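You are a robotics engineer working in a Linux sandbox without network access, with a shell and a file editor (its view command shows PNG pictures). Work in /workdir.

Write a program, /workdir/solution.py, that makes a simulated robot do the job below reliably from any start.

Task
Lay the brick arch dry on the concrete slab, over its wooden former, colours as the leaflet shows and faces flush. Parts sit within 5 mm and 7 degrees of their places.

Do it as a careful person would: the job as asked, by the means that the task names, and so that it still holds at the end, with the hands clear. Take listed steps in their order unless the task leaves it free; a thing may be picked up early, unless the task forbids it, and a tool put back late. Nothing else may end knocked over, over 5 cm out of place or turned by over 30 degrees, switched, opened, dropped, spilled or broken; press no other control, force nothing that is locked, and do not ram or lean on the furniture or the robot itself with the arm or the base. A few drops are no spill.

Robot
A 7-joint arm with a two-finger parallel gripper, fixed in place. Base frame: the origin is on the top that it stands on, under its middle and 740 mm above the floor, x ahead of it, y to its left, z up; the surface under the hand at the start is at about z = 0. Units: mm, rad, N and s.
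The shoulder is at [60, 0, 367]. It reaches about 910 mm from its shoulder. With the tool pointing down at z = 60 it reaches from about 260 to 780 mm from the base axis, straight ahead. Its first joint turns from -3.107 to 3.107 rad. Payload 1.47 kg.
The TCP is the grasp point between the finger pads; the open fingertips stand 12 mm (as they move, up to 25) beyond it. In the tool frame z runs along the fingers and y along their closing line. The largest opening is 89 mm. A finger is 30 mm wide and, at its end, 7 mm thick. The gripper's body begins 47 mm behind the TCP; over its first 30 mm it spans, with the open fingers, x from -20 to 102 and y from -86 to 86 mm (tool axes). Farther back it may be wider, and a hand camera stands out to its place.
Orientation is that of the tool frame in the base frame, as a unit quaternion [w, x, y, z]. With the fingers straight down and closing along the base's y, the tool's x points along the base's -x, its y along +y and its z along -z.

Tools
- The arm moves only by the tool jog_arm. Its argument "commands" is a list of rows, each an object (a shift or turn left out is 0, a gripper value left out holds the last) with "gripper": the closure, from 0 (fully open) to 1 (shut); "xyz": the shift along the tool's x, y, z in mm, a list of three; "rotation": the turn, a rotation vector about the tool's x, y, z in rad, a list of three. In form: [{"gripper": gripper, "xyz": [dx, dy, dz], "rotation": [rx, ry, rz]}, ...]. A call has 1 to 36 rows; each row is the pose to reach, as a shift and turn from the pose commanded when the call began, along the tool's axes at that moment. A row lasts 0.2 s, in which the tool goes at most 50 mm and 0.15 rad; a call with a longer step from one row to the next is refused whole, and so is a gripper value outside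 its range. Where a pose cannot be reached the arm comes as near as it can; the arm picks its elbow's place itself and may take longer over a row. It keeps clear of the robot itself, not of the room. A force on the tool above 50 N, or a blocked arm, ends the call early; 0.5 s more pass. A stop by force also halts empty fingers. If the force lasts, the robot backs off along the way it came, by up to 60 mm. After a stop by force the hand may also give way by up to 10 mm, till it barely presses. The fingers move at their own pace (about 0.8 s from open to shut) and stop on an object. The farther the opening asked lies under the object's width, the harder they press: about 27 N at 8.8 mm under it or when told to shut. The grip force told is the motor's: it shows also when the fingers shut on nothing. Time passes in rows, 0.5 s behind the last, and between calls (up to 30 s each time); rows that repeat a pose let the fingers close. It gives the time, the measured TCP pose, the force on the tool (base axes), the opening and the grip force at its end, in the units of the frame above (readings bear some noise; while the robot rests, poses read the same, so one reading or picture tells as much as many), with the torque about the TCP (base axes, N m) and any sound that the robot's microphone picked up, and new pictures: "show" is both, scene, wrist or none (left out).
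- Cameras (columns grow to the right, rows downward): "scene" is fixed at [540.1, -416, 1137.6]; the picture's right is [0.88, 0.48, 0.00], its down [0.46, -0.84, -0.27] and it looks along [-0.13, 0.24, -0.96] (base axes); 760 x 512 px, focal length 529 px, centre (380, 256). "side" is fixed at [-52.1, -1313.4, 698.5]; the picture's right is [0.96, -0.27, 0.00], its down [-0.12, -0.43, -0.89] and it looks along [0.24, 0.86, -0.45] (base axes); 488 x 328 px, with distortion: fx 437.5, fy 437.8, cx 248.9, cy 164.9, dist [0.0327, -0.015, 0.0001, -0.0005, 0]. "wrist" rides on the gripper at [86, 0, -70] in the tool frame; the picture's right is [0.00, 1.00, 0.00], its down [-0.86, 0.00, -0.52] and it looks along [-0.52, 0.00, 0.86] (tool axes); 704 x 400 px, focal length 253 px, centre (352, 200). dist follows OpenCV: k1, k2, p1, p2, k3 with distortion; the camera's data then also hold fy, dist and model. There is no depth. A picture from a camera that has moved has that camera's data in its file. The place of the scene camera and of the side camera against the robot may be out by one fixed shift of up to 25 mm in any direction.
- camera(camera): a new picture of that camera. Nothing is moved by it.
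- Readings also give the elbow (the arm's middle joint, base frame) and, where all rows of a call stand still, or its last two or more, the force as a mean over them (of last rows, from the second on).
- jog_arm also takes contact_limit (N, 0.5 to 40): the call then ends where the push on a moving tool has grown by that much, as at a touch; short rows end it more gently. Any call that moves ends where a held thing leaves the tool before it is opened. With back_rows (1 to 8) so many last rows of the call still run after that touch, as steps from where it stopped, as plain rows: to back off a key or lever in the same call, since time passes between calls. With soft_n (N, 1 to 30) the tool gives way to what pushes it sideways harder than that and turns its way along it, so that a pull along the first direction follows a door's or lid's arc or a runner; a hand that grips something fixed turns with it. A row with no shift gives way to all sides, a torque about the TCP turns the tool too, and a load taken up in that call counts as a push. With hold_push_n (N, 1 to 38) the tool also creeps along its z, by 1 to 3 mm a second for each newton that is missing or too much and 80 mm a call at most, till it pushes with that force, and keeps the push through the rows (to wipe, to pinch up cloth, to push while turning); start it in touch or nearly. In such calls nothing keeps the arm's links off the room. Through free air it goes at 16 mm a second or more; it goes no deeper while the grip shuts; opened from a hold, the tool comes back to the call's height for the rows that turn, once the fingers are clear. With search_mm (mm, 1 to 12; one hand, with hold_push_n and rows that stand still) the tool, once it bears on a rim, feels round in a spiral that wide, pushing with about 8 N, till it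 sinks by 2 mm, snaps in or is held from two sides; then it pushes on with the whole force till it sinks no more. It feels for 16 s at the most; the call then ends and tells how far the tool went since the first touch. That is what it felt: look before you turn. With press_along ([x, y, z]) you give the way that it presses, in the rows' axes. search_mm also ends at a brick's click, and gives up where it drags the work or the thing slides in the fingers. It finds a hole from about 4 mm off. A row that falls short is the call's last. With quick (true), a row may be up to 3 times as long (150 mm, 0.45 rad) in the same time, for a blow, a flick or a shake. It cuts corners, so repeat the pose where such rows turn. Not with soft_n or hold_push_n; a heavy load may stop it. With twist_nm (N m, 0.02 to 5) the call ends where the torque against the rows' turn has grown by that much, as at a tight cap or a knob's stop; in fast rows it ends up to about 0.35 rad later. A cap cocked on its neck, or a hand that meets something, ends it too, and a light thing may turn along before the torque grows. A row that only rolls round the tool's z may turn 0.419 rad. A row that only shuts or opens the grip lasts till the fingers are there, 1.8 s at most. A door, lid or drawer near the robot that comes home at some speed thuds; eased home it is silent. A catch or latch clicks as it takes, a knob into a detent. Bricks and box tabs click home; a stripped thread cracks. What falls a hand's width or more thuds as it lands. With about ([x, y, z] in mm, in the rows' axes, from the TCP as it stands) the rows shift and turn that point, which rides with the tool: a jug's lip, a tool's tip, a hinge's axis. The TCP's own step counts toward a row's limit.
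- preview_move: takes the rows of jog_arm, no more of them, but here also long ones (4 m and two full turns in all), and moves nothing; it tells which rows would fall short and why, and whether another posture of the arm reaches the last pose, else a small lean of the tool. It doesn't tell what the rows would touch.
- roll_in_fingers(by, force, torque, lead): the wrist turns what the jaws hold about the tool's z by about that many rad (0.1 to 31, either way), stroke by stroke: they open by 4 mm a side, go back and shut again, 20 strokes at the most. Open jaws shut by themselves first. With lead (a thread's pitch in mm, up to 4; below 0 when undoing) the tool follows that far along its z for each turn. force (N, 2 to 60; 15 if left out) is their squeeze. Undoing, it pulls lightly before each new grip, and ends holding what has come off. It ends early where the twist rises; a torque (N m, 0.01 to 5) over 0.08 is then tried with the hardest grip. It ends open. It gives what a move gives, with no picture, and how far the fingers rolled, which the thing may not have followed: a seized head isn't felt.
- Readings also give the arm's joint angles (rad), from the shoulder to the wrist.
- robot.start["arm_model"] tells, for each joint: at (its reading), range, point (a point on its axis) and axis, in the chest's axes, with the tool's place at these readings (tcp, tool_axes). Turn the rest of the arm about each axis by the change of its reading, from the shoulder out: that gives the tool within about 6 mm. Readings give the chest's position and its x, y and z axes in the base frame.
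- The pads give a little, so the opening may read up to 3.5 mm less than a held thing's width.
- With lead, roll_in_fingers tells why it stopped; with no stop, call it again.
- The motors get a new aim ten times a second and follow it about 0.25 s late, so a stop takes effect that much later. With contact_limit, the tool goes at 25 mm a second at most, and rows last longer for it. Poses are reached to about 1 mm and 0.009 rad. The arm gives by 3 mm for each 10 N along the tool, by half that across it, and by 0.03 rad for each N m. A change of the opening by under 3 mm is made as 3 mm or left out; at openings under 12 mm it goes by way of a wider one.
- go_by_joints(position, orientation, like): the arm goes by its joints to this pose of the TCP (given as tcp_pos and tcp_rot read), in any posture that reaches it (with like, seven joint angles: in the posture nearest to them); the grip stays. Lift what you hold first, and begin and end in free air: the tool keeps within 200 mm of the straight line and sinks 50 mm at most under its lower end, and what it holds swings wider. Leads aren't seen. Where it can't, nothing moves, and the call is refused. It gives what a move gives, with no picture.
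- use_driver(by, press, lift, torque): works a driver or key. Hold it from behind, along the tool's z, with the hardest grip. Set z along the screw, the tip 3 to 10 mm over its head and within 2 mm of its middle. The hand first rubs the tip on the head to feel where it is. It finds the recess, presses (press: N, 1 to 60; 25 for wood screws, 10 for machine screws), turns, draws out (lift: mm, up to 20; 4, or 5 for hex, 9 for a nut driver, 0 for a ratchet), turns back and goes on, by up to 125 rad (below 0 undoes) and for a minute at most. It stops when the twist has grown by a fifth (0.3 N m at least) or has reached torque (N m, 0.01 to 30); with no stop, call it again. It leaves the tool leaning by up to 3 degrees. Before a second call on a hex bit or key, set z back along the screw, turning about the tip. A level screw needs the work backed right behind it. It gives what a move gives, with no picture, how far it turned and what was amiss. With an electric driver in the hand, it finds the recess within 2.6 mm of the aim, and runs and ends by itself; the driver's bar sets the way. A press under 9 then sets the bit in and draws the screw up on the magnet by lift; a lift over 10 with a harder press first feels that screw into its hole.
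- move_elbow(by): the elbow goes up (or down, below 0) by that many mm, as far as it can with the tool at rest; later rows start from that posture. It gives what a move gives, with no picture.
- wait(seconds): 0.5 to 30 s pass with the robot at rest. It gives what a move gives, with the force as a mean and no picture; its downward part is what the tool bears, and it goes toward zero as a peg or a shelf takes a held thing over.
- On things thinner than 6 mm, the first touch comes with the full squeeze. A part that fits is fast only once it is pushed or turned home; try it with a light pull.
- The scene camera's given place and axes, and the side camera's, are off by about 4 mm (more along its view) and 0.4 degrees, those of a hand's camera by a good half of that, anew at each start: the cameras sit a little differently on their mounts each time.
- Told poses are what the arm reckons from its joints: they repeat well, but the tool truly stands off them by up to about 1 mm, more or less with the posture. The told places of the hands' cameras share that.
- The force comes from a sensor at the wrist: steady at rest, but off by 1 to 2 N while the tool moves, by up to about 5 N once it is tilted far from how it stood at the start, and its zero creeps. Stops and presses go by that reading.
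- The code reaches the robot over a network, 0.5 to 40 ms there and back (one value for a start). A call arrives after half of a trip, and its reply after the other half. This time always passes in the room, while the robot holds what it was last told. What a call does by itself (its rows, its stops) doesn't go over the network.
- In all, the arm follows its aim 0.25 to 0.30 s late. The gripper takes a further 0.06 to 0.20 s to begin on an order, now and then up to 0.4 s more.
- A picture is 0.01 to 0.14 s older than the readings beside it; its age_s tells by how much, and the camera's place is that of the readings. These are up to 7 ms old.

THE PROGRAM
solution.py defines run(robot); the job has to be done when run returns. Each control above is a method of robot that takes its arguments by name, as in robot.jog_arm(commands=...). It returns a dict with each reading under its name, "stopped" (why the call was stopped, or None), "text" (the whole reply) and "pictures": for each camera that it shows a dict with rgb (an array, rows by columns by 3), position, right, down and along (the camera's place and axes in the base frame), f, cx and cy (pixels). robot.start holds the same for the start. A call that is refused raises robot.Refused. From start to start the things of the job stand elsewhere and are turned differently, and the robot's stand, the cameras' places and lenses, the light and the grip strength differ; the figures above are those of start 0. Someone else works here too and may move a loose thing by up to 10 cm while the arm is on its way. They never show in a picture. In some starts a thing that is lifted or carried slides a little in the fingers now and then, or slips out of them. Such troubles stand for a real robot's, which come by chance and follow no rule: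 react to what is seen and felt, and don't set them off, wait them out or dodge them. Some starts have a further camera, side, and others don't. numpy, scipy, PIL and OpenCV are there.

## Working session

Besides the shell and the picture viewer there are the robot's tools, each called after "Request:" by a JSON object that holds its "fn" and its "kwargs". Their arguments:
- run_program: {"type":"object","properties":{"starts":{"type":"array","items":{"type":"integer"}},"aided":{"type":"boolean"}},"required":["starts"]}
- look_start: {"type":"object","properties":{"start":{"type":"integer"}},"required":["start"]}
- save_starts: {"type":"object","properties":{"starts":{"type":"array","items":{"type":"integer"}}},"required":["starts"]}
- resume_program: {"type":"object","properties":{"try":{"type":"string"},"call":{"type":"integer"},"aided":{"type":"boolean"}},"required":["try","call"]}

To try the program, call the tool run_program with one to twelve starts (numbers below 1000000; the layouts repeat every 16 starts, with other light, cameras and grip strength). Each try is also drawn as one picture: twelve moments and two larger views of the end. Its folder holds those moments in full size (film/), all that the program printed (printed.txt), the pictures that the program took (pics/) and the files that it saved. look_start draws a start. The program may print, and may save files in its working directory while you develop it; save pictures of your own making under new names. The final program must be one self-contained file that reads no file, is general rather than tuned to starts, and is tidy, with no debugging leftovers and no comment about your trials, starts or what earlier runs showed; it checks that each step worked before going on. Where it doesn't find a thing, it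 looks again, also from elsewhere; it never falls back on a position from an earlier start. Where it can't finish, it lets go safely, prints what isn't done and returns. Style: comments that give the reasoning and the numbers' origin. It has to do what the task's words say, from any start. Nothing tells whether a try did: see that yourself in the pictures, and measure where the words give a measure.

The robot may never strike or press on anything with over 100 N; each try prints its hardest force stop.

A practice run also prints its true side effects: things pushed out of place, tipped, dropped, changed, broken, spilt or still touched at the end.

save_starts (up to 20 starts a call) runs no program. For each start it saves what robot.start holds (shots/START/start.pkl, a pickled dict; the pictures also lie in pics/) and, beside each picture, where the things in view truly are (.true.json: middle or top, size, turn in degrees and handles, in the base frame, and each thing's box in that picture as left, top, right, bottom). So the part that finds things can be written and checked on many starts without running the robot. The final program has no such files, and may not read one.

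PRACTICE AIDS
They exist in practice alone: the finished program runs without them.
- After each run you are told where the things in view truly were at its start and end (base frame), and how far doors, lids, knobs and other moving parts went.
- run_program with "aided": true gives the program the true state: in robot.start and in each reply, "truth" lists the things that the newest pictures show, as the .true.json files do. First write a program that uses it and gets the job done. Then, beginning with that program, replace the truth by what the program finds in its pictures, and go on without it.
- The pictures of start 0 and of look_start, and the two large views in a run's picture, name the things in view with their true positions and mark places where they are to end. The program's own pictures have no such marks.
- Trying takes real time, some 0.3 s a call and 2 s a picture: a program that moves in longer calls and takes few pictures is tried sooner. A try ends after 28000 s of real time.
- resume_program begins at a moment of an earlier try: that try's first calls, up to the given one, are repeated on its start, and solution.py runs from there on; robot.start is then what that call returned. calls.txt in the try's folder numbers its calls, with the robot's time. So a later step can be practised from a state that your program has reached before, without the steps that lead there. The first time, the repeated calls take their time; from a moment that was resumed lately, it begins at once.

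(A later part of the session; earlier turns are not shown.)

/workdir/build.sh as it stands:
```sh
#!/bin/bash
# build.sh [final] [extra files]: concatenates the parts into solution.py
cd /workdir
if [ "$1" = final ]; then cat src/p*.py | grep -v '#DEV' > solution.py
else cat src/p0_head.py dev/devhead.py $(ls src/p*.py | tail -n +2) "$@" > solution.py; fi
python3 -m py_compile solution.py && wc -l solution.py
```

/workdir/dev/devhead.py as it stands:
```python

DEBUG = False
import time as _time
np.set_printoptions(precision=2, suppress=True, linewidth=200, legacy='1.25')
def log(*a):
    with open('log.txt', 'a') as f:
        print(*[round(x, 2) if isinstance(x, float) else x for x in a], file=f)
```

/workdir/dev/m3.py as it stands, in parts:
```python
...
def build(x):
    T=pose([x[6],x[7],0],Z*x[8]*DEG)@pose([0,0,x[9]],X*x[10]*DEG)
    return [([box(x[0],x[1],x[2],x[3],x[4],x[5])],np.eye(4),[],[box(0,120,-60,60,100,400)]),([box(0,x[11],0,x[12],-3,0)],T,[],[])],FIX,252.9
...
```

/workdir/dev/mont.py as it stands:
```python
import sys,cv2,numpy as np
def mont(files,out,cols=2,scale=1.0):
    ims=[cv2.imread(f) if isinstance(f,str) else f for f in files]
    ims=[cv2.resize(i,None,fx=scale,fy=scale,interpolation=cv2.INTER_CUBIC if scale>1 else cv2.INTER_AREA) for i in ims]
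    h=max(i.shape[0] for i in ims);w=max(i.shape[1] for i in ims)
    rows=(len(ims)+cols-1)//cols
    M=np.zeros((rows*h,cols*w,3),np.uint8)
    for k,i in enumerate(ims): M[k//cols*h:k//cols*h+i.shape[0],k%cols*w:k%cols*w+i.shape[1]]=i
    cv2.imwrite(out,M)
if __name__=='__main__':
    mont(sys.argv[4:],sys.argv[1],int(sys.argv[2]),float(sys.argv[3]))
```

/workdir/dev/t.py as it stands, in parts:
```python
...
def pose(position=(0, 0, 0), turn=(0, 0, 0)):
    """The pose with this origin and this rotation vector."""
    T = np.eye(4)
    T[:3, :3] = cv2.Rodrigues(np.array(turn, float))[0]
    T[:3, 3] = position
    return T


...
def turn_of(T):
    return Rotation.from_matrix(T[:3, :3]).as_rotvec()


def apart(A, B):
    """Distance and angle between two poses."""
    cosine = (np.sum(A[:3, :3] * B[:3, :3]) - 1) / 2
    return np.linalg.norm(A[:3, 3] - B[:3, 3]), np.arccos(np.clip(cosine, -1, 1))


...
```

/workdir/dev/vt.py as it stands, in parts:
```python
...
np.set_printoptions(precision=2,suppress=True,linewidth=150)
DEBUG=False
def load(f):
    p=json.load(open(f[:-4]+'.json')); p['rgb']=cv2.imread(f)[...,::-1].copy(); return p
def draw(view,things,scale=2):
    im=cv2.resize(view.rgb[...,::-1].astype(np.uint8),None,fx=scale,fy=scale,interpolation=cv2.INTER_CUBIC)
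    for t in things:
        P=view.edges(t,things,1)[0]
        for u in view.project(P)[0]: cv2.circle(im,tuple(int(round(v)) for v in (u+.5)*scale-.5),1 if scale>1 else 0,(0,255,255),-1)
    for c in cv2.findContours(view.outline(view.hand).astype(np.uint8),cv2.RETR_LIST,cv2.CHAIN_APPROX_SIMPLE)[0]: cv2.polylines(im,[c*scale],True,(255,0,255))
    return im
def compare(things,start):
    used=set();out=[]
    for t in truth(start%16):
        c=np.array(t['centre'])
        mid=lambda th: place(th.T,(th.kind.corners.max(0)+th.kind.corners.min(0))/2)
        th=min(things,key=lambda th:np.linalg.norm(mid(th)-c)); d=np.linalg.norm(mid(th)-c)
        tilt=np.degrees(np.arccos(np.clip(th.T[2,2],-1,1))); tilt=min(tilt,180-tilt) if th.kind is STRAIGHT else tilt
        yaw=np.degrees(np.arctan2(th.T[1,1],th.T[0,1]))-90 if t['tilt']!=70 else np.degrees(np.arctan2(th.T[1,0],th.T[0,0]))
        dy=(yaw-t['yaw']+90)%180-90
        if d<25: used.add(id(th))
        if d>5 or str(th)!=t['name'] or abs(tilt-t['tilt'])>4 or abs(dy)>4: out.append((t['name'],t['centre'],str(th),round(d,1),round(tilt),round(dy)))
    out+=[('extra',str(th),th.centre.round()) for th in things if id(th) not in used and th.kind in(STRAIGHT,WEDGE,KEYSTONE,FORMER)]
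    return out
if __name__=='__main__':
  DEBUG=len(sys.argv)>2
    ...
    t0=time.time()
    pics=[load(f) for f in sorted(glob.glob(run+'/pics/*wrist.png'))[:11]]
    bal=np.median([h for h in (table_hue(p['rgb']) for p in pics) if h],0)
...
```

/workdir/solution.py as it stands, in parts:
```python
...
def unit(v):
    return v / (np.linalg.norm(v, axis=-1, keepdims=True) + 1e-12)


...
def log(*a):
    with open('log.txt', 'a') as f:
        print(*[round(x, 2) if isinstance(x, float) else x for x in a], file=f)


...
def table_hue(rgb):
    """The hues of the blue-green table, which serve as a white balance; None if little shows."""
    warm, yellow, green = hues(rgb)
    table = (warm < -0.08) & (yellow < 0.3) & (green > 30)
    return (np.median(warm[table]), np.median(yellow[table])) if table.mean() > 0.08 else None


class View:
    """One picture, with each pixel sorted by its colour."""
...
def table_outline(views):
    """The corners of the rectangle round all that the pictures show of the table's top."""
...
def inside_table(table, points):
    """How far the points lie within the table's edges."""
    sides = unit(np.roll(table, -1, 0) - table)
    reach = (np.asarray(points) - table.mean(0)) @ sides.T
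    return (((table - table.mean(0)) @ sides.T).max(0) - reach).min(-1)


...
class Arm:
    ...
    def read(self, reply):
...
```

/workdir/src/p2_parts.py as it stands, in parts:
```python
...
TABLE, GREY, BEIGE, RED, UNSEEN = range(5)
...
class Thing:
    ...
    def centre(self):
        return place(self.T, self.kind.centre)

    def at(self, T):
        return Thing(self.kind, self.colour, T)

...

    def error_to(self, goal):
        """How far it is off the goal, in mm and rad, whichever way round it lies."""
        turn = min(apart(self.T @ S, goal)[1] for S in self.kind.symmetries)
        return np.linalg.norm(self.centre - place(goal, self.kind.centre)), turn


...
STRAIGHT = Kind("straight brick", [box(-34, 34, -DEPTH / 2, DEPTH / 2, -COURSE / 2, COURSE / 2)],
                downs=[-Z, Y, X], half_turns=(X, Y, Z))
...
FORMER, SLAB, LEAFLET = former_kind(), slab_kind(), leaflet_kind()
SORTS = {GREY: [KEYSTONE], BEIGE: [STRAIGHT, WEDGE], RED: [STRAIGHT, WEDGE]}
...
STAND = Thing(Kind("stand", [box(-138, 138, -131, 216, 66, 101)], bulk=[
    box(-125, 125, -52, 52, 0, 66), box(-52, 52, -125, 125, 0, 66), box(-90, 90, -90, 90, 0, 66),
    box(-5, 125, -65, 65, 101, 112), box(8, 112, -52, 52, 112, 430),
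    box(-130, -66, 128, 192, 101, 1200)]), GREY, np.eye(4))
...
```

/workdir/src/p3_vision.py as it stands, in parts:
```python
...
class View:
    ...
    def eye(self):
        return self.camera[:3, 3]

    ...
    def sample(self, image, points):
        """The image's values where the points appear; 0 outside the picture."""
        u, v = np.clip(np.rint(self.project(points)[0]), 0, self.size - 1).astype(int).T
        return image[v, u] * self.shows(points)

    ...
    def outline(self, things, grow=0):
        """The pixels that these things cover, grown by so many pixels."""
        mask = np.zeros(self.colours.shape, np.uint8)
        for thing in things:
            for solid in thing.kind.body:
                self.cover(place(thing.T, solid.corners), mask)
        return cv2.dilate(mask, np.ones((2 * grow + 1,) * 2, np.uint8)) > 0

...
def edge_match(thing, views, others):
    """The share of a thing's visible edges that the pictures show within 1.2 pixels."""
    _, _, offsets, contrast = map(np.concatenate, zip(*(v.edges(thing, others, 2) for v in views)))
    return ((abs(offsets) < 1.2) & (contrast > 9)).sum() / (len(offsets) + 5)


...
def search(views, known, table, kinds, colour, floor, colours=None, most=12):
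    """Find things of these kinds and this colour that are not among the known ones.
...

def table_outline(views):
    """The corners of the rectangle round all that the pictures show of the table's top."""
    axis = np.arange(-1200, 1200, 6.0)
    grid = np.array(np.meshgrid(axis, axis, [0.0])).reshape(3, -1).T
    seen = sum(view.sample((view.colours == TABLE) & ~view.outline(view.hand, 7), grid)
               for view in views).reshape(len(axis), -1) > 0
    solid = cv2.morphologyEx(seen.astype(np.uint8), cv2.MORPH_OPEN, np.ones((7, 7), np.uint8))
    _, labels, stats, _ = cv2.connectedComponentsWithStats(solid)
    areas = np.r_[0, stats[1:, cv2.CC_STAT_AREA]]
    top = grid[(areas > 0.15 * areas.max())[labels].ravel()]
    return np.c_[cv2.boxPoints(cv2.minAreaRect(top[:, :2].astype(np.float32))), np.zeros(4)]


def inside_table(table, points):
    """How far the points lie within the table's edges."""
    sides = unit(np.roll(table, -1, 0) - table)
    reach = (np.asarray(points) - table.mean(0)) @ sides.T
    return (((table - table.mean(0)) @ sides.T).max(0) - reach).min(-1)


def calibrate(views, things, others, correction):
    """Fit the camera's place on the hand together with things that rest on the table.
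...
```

```bash
cd /workdir && cut -c1-220 runs/006_start8/log.txt | sed -n '1,3p;14,30p'; grep -v camera runs/006_start8/calls.txt | tail -12 | cut -c1-200
```

```text
5.9 None (1.5922869522935157, 0.005229850713344547) [ 0.84 -0.52  0.55  2.39  0.32  1.08 -0.27] [ 1.51 -0.44 -0.03  2.41 -0.01  1.02  0.01]
8.0 None (1.488352159900815, 0.0077935039645224725) [ 0.57 -0.48  0.36  2.41  0.21  1.04 -0.17] [ 1.02 -0.44 -0.03  2.41 -0.01  1.02  0.01]
10.2 None (0.7268049611325292, 0.0065354217465701985) [ 0.3  -0.45  0.17  2.41  0.09  1.03 -0.08] [ 0.52 -0.44 -0.03  2.41 -0.01  1.02  0.01]
31.4 stopped in row 7: the force on the tool passed its limit at 68 N (the readings are from after the stop); the commanded pose is now the measured one (970.0622510952096, 2.509303100655573) [-1.48 -0.37 -0.42  2.37 -0.
44.9 None (1.2633950007794117, 0.005470768284820789) [ 0.09  0.09  0.92  2.02 -0.13  0.57  0.09] [ 0.81  0.05  0.17  2.03 -0.02  0.56  0.01]
47.9 None (1.4030673243719003, 0.007745958729405777) [ 0.39  0.1   1.11  2.04 -0.18  0.56  0.12] [ 1.31  0.05  0.17  2.03 -0.02  0.56  0.01]
53.4 None (0.6811185565974291, 0.005804911051553595) [ 0.41 -0.48  0.48  2.5   0.36  1.08 -1.52] [ 0.99 -0.43 -0.03  2.51  0.1   1.03 -1.3 ]
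56.2 None (0.7108072264371097, 0.008001673449521846) [ 0.12 -0.05 -0.17  2.26  0.58  1.52 -2.48] [ 0.92 -0.1  -0.95  2.27  0.53  1.48 -2.42]
61.0 None (1.5301571456745495, 0.007887294255285438) [ 0.18 -1.18  0.59  2.99  0.83  0.87 -0.57] [ 0.72 -1.06 -0.01  3.05 -0.02  0.65  0.01]
66.7 None (0.7242153228897653, 0.004486576224314482) [ 0.01 -0.36  1.36  2.29 -0.33  1.37  2.22] [ 0.49 -0.1   0.95  2.27 -0.53  1.48  2.42]
69.5 None (0.40968837956769255, 0.004131198212895337) [ 0.09 -0.46  0.34  2.52  0.06  1.02  1.17] [ 0.43 -0.43  0.03  2.51 -0.1   1.03  1.3 ]
22 25.9 s jog_arm
24 27.6 s jog_arm
26 29.5 s jog_arm
28 31.4 s jog_arm
30 39.2 s jog_arm
31 44.9 s jog_arm
33 47.9 s jog_arm
35 53.4 s jog_arm
37 56.2 s jog_arm
39 61.0 s jog_arm
41 66.7 s jog_arm
43 69.5 s jog_arm
```

View /workdir/runs/006_start8/film.png

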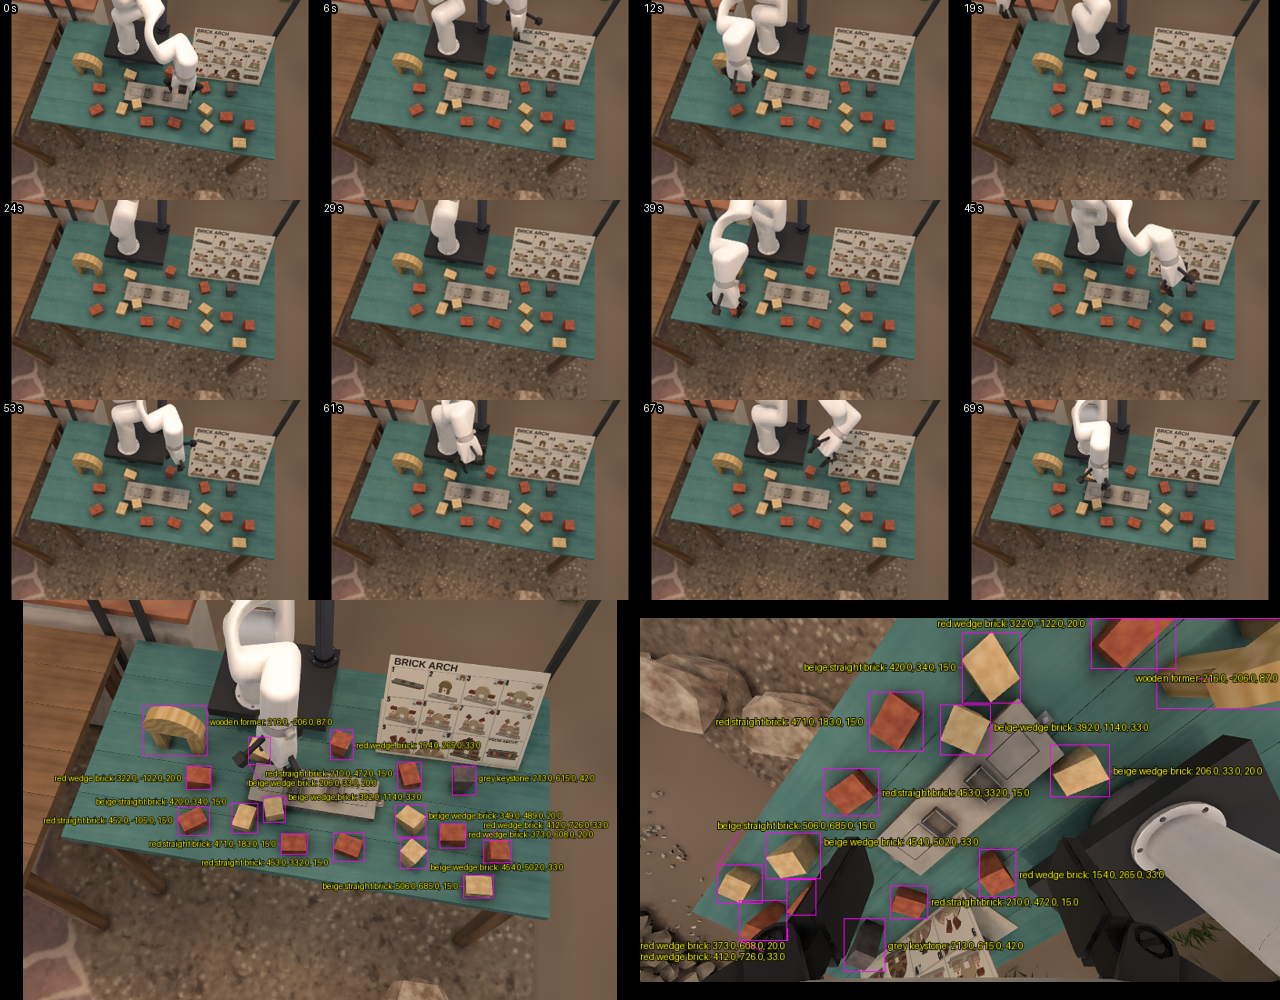

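```bash
cd /workdir && sed -n '6,14p' runs/006_start8/log.txt | sed 's/(the readings.*measured one//' | cut -c1-200; ls runs/006_start8/pics | grep png | tr '\n' ' '; python3 dev/mont.py v/a.png 2 1 runs/006_start8/pics/000_side.png runs/006_start8/pics/000_scene.png runs/006_start8/pics/015_wrist.png runs/006_start8/pics/017_wrist.png
```

```text
16.7 None (1.272587991218588, 0.005857699189959897) [-0.52 -0.48 -0.43  2.4  -0.24  1.06  0.2 ] [-0.98 -0.44 -0.03  2.41 -0.01  1.02  0.01]
18.8 None (0.5909336448113183, 0.0018446457650041846) [-0.79 -0.55 -0.61  2.4  -0.38  1.09  0.31] [-1.48 -0.44 -0.03  2.41 -0.01  1.02  0.01]
21.5 None (3.19586220511738, 0.01682406319312911) [-1.55 -0.49 -0.39  2.41 -0.23  1.04  0.18] [-1.98 -0.44 -0.03  2.41 -0.01  1.02  0.01]
23.2 stopped in row 5: the force on the tool passed its limit at 101 N  (147.7755104501021, 0.22748692533118375) [-1.52 -0.35 -0.43  2.33 -0.23  0.87  0.17] [-2.18  0.05  0.17  2.03 -0.02  0.56  0.01]
24.4 stopped in row 4: the force on the tool passed its limit at 62 N  (293.8446926188026, 0.533411862878008) [-1.52 -0.36 -0.44  2.35 -0.24  0.84  0.17] [-1.68  0.05  0.17  2.03 -0.02  0.56  0.01]
25.9 stopped in row 5: the force on the tool passed its limit at 63 N  (507.8027215592865, 0.9989644452646547) [-1.51 -0.37 -0.46  2.37 -0.23  0.8   0.17] [-1.18  0.05  0.17  2.03 -0.02  0.56  0.01]
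27.6 stopped in row 7: the force on the tool passed its limit at 75 N  (699.8615884278684, 1.4926449531059558) [-1.49 -0.39 -0.45  2.39 -0.22  0.76  0.19] [-0.68  0.05  0.17  2.03 -0.02  0.56  0.01]
29.5 stopped in row 7: the force on the tool passed its limit at 68 N  (861.4547776796097, 2.0010185231878577) [-1.49 -0.37 -0.44  2.37 -0.24  0.79  0.23] [-0.18  0.05  0.17  2.03 -0.02  0.56  0.01]
31.4 stopped in row 7: the force on the tool passed its limit at 68 N  (970.0622510952096, 2.509303100655573) [-1.48 -0.37 -0.42  2.37 -0.26  0.81  0.27] [ 0.32  0.05  0.17  2.03 -0.02  0.56  0.01]
000_scene.png 000_side.png 000_wrist.png 004_wrist.png 006_wrist.png 008_wrist.png 011_wrist.png 013_wrist.png 015_wrist.png 018_wrist.png 020_wrist.png 022_wrist.png 025_wrist.png 027_wrist.png 029_wrist.png 032_wrist.png 034_wrist.png 039_wrist.png 041_wrist.png 044_wrist.png 046_wrist.png 049_wrist.png 052_wrist.png 054_wrist.png [ WARN:0@0.029] global loadsave.cpp:275 findDecoder imread_('runs/006_start8/pics/017_wrist.png'): can't open/read file: check file path/integrity
Traceback (most recent call last):
  File "/workdir/dev/mont.py", line 11, in <module>
    mont(sys.argv[4:],sys.argv[1],int(sys.argv[2]),float(sys.argv[3]))
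    ~~~~^^^^^^^^^^^^^^^^^^^^^^^^^^^^^^^^^^^^^^^^^^^^^^^^^^^^^^^^^^^^^^
  File "/workdir/dev/mont.py", line 4, in mont
    ims=[cv2.resize(i,None,fx=scale,fy=scale,interpolation=cv2.INTER_CUBIC if scale>1 else cv2.INTER_AREA) for i in ims]
         ~~~~~~~~~~^^^^^^^^^^^^^^^^^^^^^^^^^^^^^^^^^^^^^^^^^^^^^^^^^^^^^^^^^^^^^^^^^^^^^^^^^^^^^^^^^^^^^^^
cv2.error: OpenCV(4.12.0) /io/opencv/modules/imgproc/src/resize.cpp:4208: error: (-215:Assertion failed) !ssize.empty() in function 'resize'
```

```bash
cd /workdir && python3 dev/mont.py v/a.png 2 1 runs/006_start8/pics/000_side.png runs/006_start8/pics/000_scene.png runs/006_start8/pics/018_wrist.png runs/006_start8/pics/020_wrist.png
```

```text
(no output)
```

View /workdir/v/a.png

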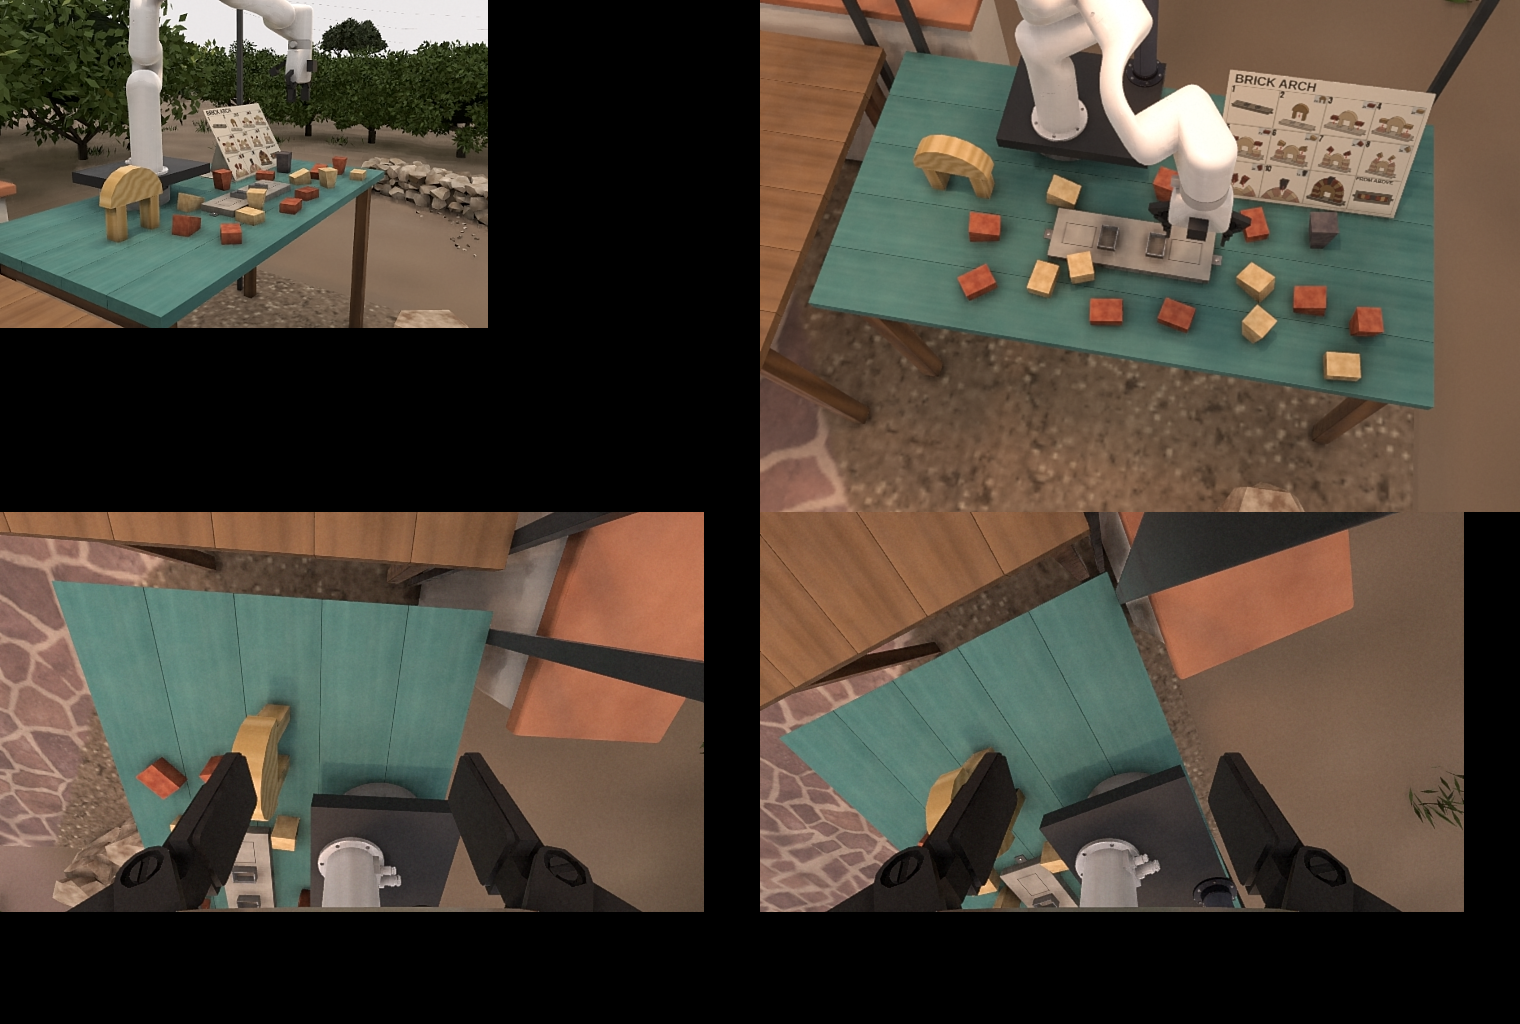

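```bash
cd /workdir
sed -i 's/^DEBUG=False/DEBUG=False; log=print; np.set_printoptions(legacy="1.25")/' dev/vt.py
cat > dev/t4.py <<'EOF'
import sys; sys.argv=sys.argv[:1]
exec(open('/workdir/dev/vt.py').read().split("if __name__")[0])
import os
for i in sorted(map(int,os.listdir('/workdir/shots'))):
    p=pickle.load(open(f'/workdir/shots/{i}/start.pkl','rb')); s=p['pictures']['scene']
    h=table_hue(s['rgb'])
    t=table_outline([View(s,h)])
    sides=np.roll(t,-1,0)-t; L=np.linalg.norm(sides,axis=1); u=unit(sides)
    d=(t@u.T).max(0); k=d.argmin()
    print(i,np.round(h,2),np.sort(L[:2]).round(),'rear',round(np.degrees(np.arctan2(u[k,1],u[k,0]))),np.roll(d,-k).round(),'dist' in s,np.round(p['tcp_pos']), round(inside_table(t,p['tcp_pos'])))
EOF
python3 dev/t4.py
```

```text
0 [-0.27  0.14] [ 706. 1342.] rear 135 [146. 463. 560. 878.] False [406. 119. 365.] 346
1 [-0.24  0.13] [ 697. 1336.] rear -180 [141. 547. 556. 790.] False [ 442. -139.  304.] 115
2 [-0.32  0.1 ] [ 708. 1348.] rear 180 [153. 523. 555. 825.] False [391. 276. 288.] 166
3 [-0.3   0.16] [ 518. 1349.] rear 135 [-34. 373. 552. 976.] False [459.  58. 331.] 250
4 [-0.31  0.14] [ 703. 1349.] rear 135 [ 151.  347.  551. 1002.] False [452. 284. 338.] 267
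5 [-0.31  0.14] [ 707. 1348.] rear 135 [124. 471. 582. 877.] False [458. 274. 304.] 256
6 [-0.36  0.1 ] [ 703. 1354.] rear 180 [153. 553. 550. 802.] False [392.  -7. 357.] 158
7 [-0.39  0.03] [ 702. 1344.] rear 180 [138. 480. 564. 864.] False [117. 372. 283.] 255
8 [-0.28  0.12] [ 708. 1344.] rear 180 [156. 462. 552. 882.] False [406. 344. 328.] 146
9 [-0.27  0.14] [ 703. 1346.] rear 180 [142. 564. 561. 782.] False [462. 268. 291.] 101
10 [-0.4   0.11] [ 712. 1358.] rear 135 [150. 471. 562. 887.] False [ 361. -282.  351.] 107
11 [-0.36  0.14] [ 702. 1338.] rear 180 [156. 474. 546. 864.] False [189. 324. 348.] 345
12 [-0.32  0.08] [ 709. 1357.] rear 179 [164. 571. 545. 786.] False [462.  30. 264.] 84
13 [-0.35  0.08] [ 709. 1353.] rear 135 [153. 369. 556. 984.] False [291. 218. 288.] 204
14 [-0.34  0.15] [ 702. 1349.] rear -179 [129. 465. 573. 884.] False [352. 366. 264.] 217
15 [-0.38  0.06] [ 709. 1341.] rear 135 [140. 458. 569. 882.] False [453. -95. 323.] 181
16 [-0.36  0.09] [ 701. 1335.] rear 135 [154. 459. 547. 876.] False [ 441. -142.  312.] 136
17 [-0.31  0.17] [ 708. 1344.] rear 180 [162. 576. 546. 768.] False [478. 238. 302.] 68
20 [-0.34  0.11] [ 709. 1353.] rear 135 [161. 382. 547. 972.] False [459.  59. 304.] 265
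24 [-0.28  0.11] [ 696. 1332.] rear 180 [138. 462. 558. 870.] False [462.  32. 300.] 96
29 [-0.39  0.06] [ 713. 1353.] rear 135 [170. 361. 543. 993.] False [ 430. -171.  369.] 118
36 [-0.29  0.15] [ 704. 1345.] rear 135 [157. 356. 547. 989.] False [ 464. -194.  302.] 82
52 [-0.35  0.09] [ 696. 1112.] rear -135 [127. 547. 984. 148.] False [ 417. -248.  367.] 78
1003 [-0.21  0.13] [ 696. 1338.] rear 180 [144. 450. 552. 888.] False [453. -92. 282.] 99
5005 [-0.31  0.15] [ 713. 1349.] rear 135 [148. 382. 564. 967.] False [ 327. -216.  342.] 180
77777 [-0.36  0.05] [ 696. 1332.] rear 180 [144. 558. 552. 774.] False [468. 211. 302.] 84
123456 [-0.34  0.12] [ 713. 1349.] rear 135 [161. 458. 552. 891.] False [ 472. -177.  279.] 92
999999 [-0.37  0.04] [ 717. 1349.] rear 135 [165. 458. 552. 891.] False [ 271. -253.  285.] 181
```

```bash
cd /workdir && python3 - <<'EOF'
s=open('src/p3_vision.py').read()
old=s[s.index('def table_outline'):s.index('def inside_table')]
new='''def table_outline(views):
    """The corners of the rectangle round the robot's foot and all that shows of the table's top."""
    axis = np.arange(-1200, 1200, 6.0)
    grid = np.array(np.meshgrid(axis, axis, [0.0])).reshape(3, -1).T
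    seen = sum(view.sample((view.colours == TABLE) & ~view.outline(view.hand, 7), grid)
               for view in views) + (np.linalg.norm(grid, axis=1) < 125)
    solid = cv2.morphologyEx((seen > 0).reshape(len(axis), -1).astype(np.uint8), cv2.MORPH_OPEN,
                             np.ones((7, 7), np.uint8))
    _, labels, stats, _ = cv2.connectedComponentsWithStats(solid)
    areas = np.r_[0, stats[1:, cv2.CC_STAT_AREA]]
    top = grid[(areas > 0.02 * areas.max())[labels].ravel()]
    return np.c_[cv2.boxPoints(cv2.minAreaRect(top[:, :2].astype(np.float32))), np.zeros(4)]


'''
s=s.replace(old,new); open('src/p3_vision.py','w').write(s)
EOF
python3 dev/t4.py | awk '{print $1,$4,$5,$6,$7,$8,$9,$10,$11,$12,$13}' | cut -c1-70 | paste - - 
cat > dev/vt2.py <<'EOF'
import sys; args=sys.argv[1:]; sys.argv=sys.argv[:1]
exec(open('/workdir/dev/vt.py').read().split("if __name__")[0])
from mont import mont
fl=lambda p:0*p[:,0]
for run in sorted(glob.glob('/workdir/runs/'+args[0])):
    t0=time.time(); st=int(run.split('start')[1])
    pics=[load(f) for f in sorted(glob.glob(run+'/pics/*wrist.png'))[1:]]
    if st==8: pics=pics[:7]+pics[14:]
    bal=np.median([h for h in (table_hue(p['rgb']) for p in pics) if h],0)
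    views=[View(p,bal,opening=88.9) for p in pics]
    table=table_outline(views); known=[STAND]
    slab=search(views[:-5],known,table,[SLAB],GREY,fl,None,1)[0]; t1=time.time()
    for vs in (views[:-5],views[-5:],views):
        s=slab.at(slab.T.copy()); m=calibrate(vs,[s],known,np.eye(4))
        print(st,len(vs),m[:3,3],turn_of(m)*1000,s.T[:3,3],turn_of(s.T)*1000,round(edge_match(s,vs,known),2))
    known.append(s); t2=time.time()
    DEBUG=len(args)>1
    known+=search(views,known,table,[LEAFLET],GREY,fl,[GREY,BEIGE,RED],1); t3=time.time()
    print(len(known),t1-t0,t2-t1,t3-t2)
    pickle.dump((m,[k.T for k in known[1:]]),open(f'/workdir/v/cal{st}.pkl','wb'))
    mont([draw(v,known,1) for v in views[0:4]],'/workdir/v/a.png',2)
EOF
cd dev; python3 vt2.py '006_start*' d | cut -c1-170
```

```text
0 [ 706. 1342.] rear 135 [146. 463. 560. 878.] False	1 [ 697. 1336.] rear -180 [141. 547. 556. 790.] False
2 ] [ 708. 1348.] rear 180 [153. 523. 555. 825.]	3 [ 700. 1349.] rear 135 [148. 373. 552. 976.] False
4 [ 703. 1349.] rear 135 [ 151. 347. 551. 1002.]	5 [ 707. 1348.] rear 135 [124. 471. 582. 877.] False
6 ] [ 703. 1354.] rear 180 [153. 553. 550. 802.]	7 [ 702. 1344.] rear 180 [138. 480. 564. 864.] False
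8 [ 708. 1344.] rear 180 [156. 462. 552. 882.] False	9 [ 703. 1346.] rear 180 [142. 564. 561. 782.] False
10 [ 712. 1358.] rear 135 [150. 471. 562. 887.] False	11 [ 702. 1338.] rear 180 [156. 474. 546. 864.] False
12 [ 709. 1357.] rear 179 [164. 571. 545. 786.] False	13 [ 709. 1353.] rear 135 [153. 369. 556. 984.] False
14 [ 702. 1349.] rear -179 [129. 465. 573. 884.] False	15 [ 709. 1341.] rear 135 [140. 458. 569. 882.] False
16 [ 701. 1335.] rear 135 [154. 459. 547. 876.] False	17 [ 708. 1344.] rear 180 [162. 576. 546. 768.] False
20 [ 709. 1353.] rear 135 [161. 382. 547. 972.] False	24 [ 696. 1332.] rear 180 [138. 462. 558. 870.] False
29 [ 713. 1353.] rear 135 [170. 361. 543. 993.] False	36 [ 704. 1345.] rear 135 [157. 356. 547. 989.] False
52 [ 698. 1338.] rear 135 [148. 354. 551. 984.] False	1003 [ 696. 1338.] rear 180 [144. 450. 552. 888.] False
5005 [ 713. 1349.] rear 135 [148. 382. 564. 967.] False	77777 [ 696. 1332.] rear 180 [144. 558. 552. 774.] False
123456 [ 713. 1349.] rear 135 [161. 458. 552. 891.] False	999999 [ 717. 1349.] rear 135 [165. 458. 552. 891.] False
0 15 [1.37 1.27 0.27] [ 2.82 -0.41  4.49] [364.41 -68.81  25.12] [ -3.5  -2.4 783.5] 0.84
0 5 [-0.07  0.4   0.43] [2.16 1.43 0.33] [364.06 -68.14  24.44] [ -4.14  -1.02 787.7 ] 0.99
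0 20 [0.35 0.64 0.91] [2.43 0.53 3.38] [364.39 -68.3   24.09] [ -3.65  -1.56 784.7 ] 0.88
guess ('leaflet', 1, array([376., 282.,  53.]), array([0.01, 0.  , 1.  ])) 0.95 [     1.        0.49 218463.  ] False
3 2.718505620956421 0.6461427211761475 1.8455336093902588
guess ('slab', 1, array([384., 420.,  -7.]), array([-0.12, -0.02,  0.99])) 0.4 [    0.9     0.8 94658. ] True
guess ('slab', 1, array([436.,   2.,  11.]), array([-0., -0.,  1.])) 0.78 [    0.85     0.66 91941.  ] False
13 14 [-0.57 -0.23  0.87] [-0.74 -3.16  1.82] [436.01   4.3   21.13] [    0.96     0.01 -2352.78] 0.83
13 5 [-0.39  1.18  0.4 ] [-3.03  0.23  0.79] [433.81   3.43  22.1 ] [   -1.26    -0.51 -2350.45] 0.88
13 19 [1.03 1.19 0.64] [-1.74 -4.14  3.64] [434.33   3.27  22.19] [   -0.62     0.38 -2354.13] 0.83
guess ('leaflet', 1, array([461., 366.,  51.]), array([0., 0., 1.])) 0.66 [     0.97      0.57 229438.  ] True
3 2.042407751083374 0.6658174991607666 3.4310710430145264
guess ('slab', 1, array([437.,   7.,   9.]), array([-0.,  0.,  1.])) 0.84 [    0.98     0.67 91394.  ] False
4 14 [ 3.3  -0.48  0.26] [-0.37  1.31  3.4 ] [436.65   3.09  19.48] [  0.71  -0.97 783.38] 0.95
4 5 [ 2.21  0.11 -0.4 ] [-1.95  1.61  1.59] [435.96   3.88  20.21] [  1.03  -0.72 784.92] 0.94
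4 19 [ 2.42  0.36 -0.58] [-0.65  1.5   2.04] [436.02   3.81  20.54] [  1.08  -1.26 784.52] 0.94
guess ('leaflet', 1, array([480., 421.,  50.]), array([-0.,  0.,  1.])) 0.57 [     0.95      0.56 194095.  ] True
3 1.5821847915649414 0.6962151527404785 3.3677594661712646
guess ('slab', 1, array([306., 211.,  10.]), array([0., 0., 1.])) 0.88 [    0.98     0.71 63890.  ] False
8 9 [1.32 0.4  1.63] [ 0.22  0.81 -0.12] [306.78 209.16  19.86] [   0.56   -0.64 1568.08] 0.89
8 5 [-0.4   1.69  1.26] [-1.8   2.02  1.93] [305.33 209.14  21.01] [  -0.56    0.86 1567.35] 0.9
8 14 [-0.49  1.99  1.04] [ 0.01  2.7  -1.28] [305.55 209.11  21.31] [  -0.94    0.51 1570.33] 0.92
guess ('leaflet', 1, array([109., 567.,  50.]), array([0., 0., 1.])) 0.66 [     0.98      0.66 208813.  ] True
3 1.2531886100769043 0.5118105411529541 1.9372203350067139
```

```bash
cd /workdir && python3 - <<'EOF'
s=open('src/p2_parts.py').read()
s=s.replace('''    def error_to(self, goal):''','''    def settled(self, floor=0.0):
        """The thing in the nearest of its stances, on a floor of that height."""
        turns = [(self.T @ S, stance) for S in self.kind.symmetries for stance in self.kind.stances]
        T, stance = max(turns, key=lambda pair: pair[0][2, :3] @ pair[1][2, :3])
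        yaw = (T[:3, :3] @ stance[:3, :3].T)[:2, :2]
        heading = np.arctan2(yaw[1, 0] - yaw[0, 1], np.trace(yaw))
        return self.at(pose([*self.centre[:2], floor], Z * heading) @ stance)

    def error_to(self, goal):''')
open('src/p2_parts.py','w').write(s)
s=open('dev/vt.py').read()
s=s.replace("        if d>5 or str(th)","        errs.append(mid(th)-c)\n        if d>3 or str(th)").replace("used=set();out=[]","used=set();out=[];errs=[]").replace("    return out\n","    errs=np.array([e for e in errs if np.linalg.norm(e)<6]); return len(errs),errs.mean(0),errs.std(0),out\n")
open('dev/vt.py','w').write(s)
EOF
cat > dev/vt2.py <<'EOF'
import sys; args=sys.argv[1:]; sys.argv=sys.argv[:1]
exec(open('/workdir/dev/vt.py').read().split("if __name__")[0])
from mont import mont
fl=lambda p:0*p[:,0]
for run in sorted(glob.glob('/workdir/runs/'+args[0])):
    t0=time.time(); st=int(run.split('start')[1])
    pics=[load(f) for f in sorted(glob.glob(run+'/pics/*wrist.png'))[1:]]
    if st==8: pics=pics[:7]+pics[14:]
    bal=np.median([h for h in (table_hue(p['rgb']) for p in pics) if h],0)
    views=[View(p,bal,opening=88.9) for p in pics]
    table=table_outline(views); known=[STAND]
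    s=search(views[:-5],known,table,[SLAB],GREY,fl,None,1)[0].settled(); t1=time.time()
    m=calibrate(views,[s],known,np.eye(4))
    print(st,m[:3,3],turn_of(m)*1000,s.T[:3,3],turn_of(s.T)*1000,round(edge_match(s,views,known),2))
    known.append(s); t2=time.time()
    known+=search(views,known,table,[LEAFLET],GREY,fl,[GREY,BEIGE,RED],1); t3=time.time()
    DEBUG=len(args)>1
    known+=search(views,known,table,[FORMER],BEIGE,fl,None,1); t4=time.time()
    for c in (RED,BEIGE,GREY): known+=search(views,known,table,SORTS[c],c,fl)
    t5=time.time(); DEBUG=False
    print(' ',len(known),np.diff([t0,t1,t2,t3,t4,t5]),compare(known,st))
    flat=[k.settled() for k in known[3:] if apart(k.settled().T,k.T)[1]<.1 or k.kind is STRAIGHT]
    m=calibrate(views,[s]+flat,known[:1]+known[2:3],m)
    print(' ',m[:3,3],turn_of(m)*1000,s.T[:3,3],turn_of(s.T)*1000,round(time.time()-t5,1),compare(flat,st)[:3])
    mont([draw(v,known,1) for v in views[2:8]],'/workdir/v/a.png',2)
EOF
cd dev; python3 vt2.py '006_start*' | cut -c1-600
```

```text
0 [0.53 0.01 3.41] [2.28 0.21 3.42] [364.37 -68.31  21.33] [    0.5     -0.94 -2357.06] 0.89
  19 [ 3.01  0.39  2.01  3.91 15.7 ] (15, array([ 0.23, -1.2 ,  0.25]), array([0.37, 0.43, 0.26]), [('red wedge brick', [171.0, -319.0, 20.0], 'red straight brick', 6.8, 19, -1)])
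  [ 0.22 -0.15  3.47] [1.87 0.65 3.75] [364.33 -68.21  21.42] [    0.46    -1.05 -2357.41] 2.9 (13, array([ 0.11, -1.02, -0.2 ]), array([0.43, 0.54, 1.45]))
13 [1.01 1.   1.29] [-1.86 -4.08  3.67] [434.33   3.26  21.48] [   -1.18     0.16 -2354.17] 0.82
  19 [ 2.16  0.4   3.44  4.15 15.48] (16, array([-0.69,  0.25,  0.41]), array([0.45, 0.73, 0.28]), [])
  [-0.01  0.63  0.98] [-1.68 -2.6   3.81] [434.66   3.81  21.57] [   -1.23     0.02 -2354.21] 2.1 (11, array([-0.06,  0.55,  0.23]), array([0.42, 1.1 , 0.42]))
4 [ 2.4   0.46 -0.94] [-0.61  1.54  2.05] [436.03   3.81  20.94] [  0.83  -1.4  784.53] 0.94
  19 [ 1.55  0.37  3.65  4.89 14.7 ] (15, array([ 1.09,  0.21, -0.06]), array([0.86, 0.46, 0.86]), [('red straight brick', [758.0, 70.0, 15.0], 'beige straight brick', 100.5, 0, -47), ('wooden former', [211.0, -198.0, 50.0], 'wooden former', 3.7, 73, -1), ('extra', 'grey keystone', array([628., 598.,  14.]))])
  [ 2.17  0.05 -1.33] [-1.28  2.01  1.76] [436.06   3.78  21.28] [  0.79  -1.14 784.95] 2.9 (12, array([ 1.17,  0.12, -0.16]), array([0.79, 0.5 , 0.69]))
8 [-0.53  1.98  1.02] [-0.02  2.78 -1.25] [305.55 209.11  21.34] [   -0.57    -1.29 -1571.26] 0.92
  19 [ 1.45  0.29  2.21  2.55 11.54] (16, array([ 0.62, -0.65,  0.28]), array([0.35, 0.44, 0.22]), [])
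  [-0.41  1.65  0.76] [-0.22  2.42 -1.71] [305.7  209.45  21.58] [   -0.26    -1.42 -1570.78] 2.2 (13, array([ 0.74, -0.27,  0.21]), array([0.35, 0.8 , 0.43]))
```

```bash
cd /workdir/dev; sed -i 's/for v in views\[2:8\]\]/for v in (views[0],views[1],views[2],views[-8],views[-7],views[-6])]/' vt2.py; python3 vt2.py '006_start4' d | cut -c1-150 | grep -v keystone | head -32
```

```text
4 [ 2.4   0.46 -0.94] [-0.61  1.54  2.05] [436.03   3.81  20.94] [  0.83  -1.4  784.53] 0.94
guess ('wooden former', 2, array([ 219., -208.,   51.]), array([-0.  , -0.96,  0.29])) 0.73 [    0.98     0.52 56909.  ] False
guess ('straight brick', 3, array([759.,  70.,  15.]), array([0., 0., 1.])) 0.91 [    0.79     0.97 22644.  ] False
guess ('straight brick', 3, array([ 431., -204.,   15.]), array([ 0., -0.,  1.])) 0.98 [    0.85     0.75 19321.  ] False
guess ('straight brick', 3, array([576., -74.,  15.]), array([ 0., -0.,  1.])) 0.97 [    0.85     0.74 20873.  ] False
guess ('wedge brick', 3, array([531., 306.,  36.]), array([-0., -0.,  1.])) 0.96 [    0.85     0.75 19661.  ] False
guess ('wedge brick', 3, array([692., 337.,  21.]), array([-0.98, -0.  ,  0.17])) 0.96 [    0.85     0.85 13871.  ] False
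guess ('straight brick', 3, array([ 197., -366.,   15.]), array([-0., -0.,  1.])) 0.92 [    0.84     0.61 10835.  ] False
guess ('wedge brick', 3, array([319., 178.,  36.]), array([ 0., -0.,  1.])) 0.94 [    0.84     0.61 13899.  ] False
guess ('wedge brick', 3, array([ 142., -307.,   21.]), array([-0.98, -0.  ,  0.17])) 0.96 [   0.86    0.44 8078.  ] False
guess None 0 None False
guess ('straight brick', 2, array([699., -11.,  15.]), array([0., 0., 1.])) 0.95 [    0.96     0.91 26265.  ] False
guess ('wedge brick', 2, array([696., 150.,  36.]), array([-0.,  0.,  1.])) 0.95 [    0.95     0.86 26299.  ] False
guess ('wedge brick', 2, array([591., 225.,  21.]), array([-0.98, -0.  ,  0.17])) 0.94 [    0.96     0.75 24131.  ] False
guess ('straight brick', 2, array([313.,  64.,  15.]), array([ 0., -0.,  1.])) 0.95 [    0.95     0.71 13749.  ] False
guess ('wedge brick', 2, array([ 261., -446.,   36.]), array([ 0., -0.,  1.])) 0.95 [    0.96     0.71 14279.  ] False
guess ('wedge brick', 2, array([ 303., -233.,   21.]), array([-0.98, -0.  ,  0.17])) 0.92 [    0.96     0.47 12560.  ] False
  19 [ 1.87  0.37  3.8   5.08 15.34] (15, array([ 1.09,  0.21, -0.06]), array([0.86, 0.46, 0.86]), [('red straight brick', [758.0, 70.0, 15.0], 'beige
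  [ 2.17  0.05 -1.33] [-1.28  2.01  1.76] [436.06   3.78  21.28] [  0.79  -1.14 784.95] 2.8 (12, array([ 1.17,  0.12, -0.16]), array([0.79, 0.5 , 0.69
```

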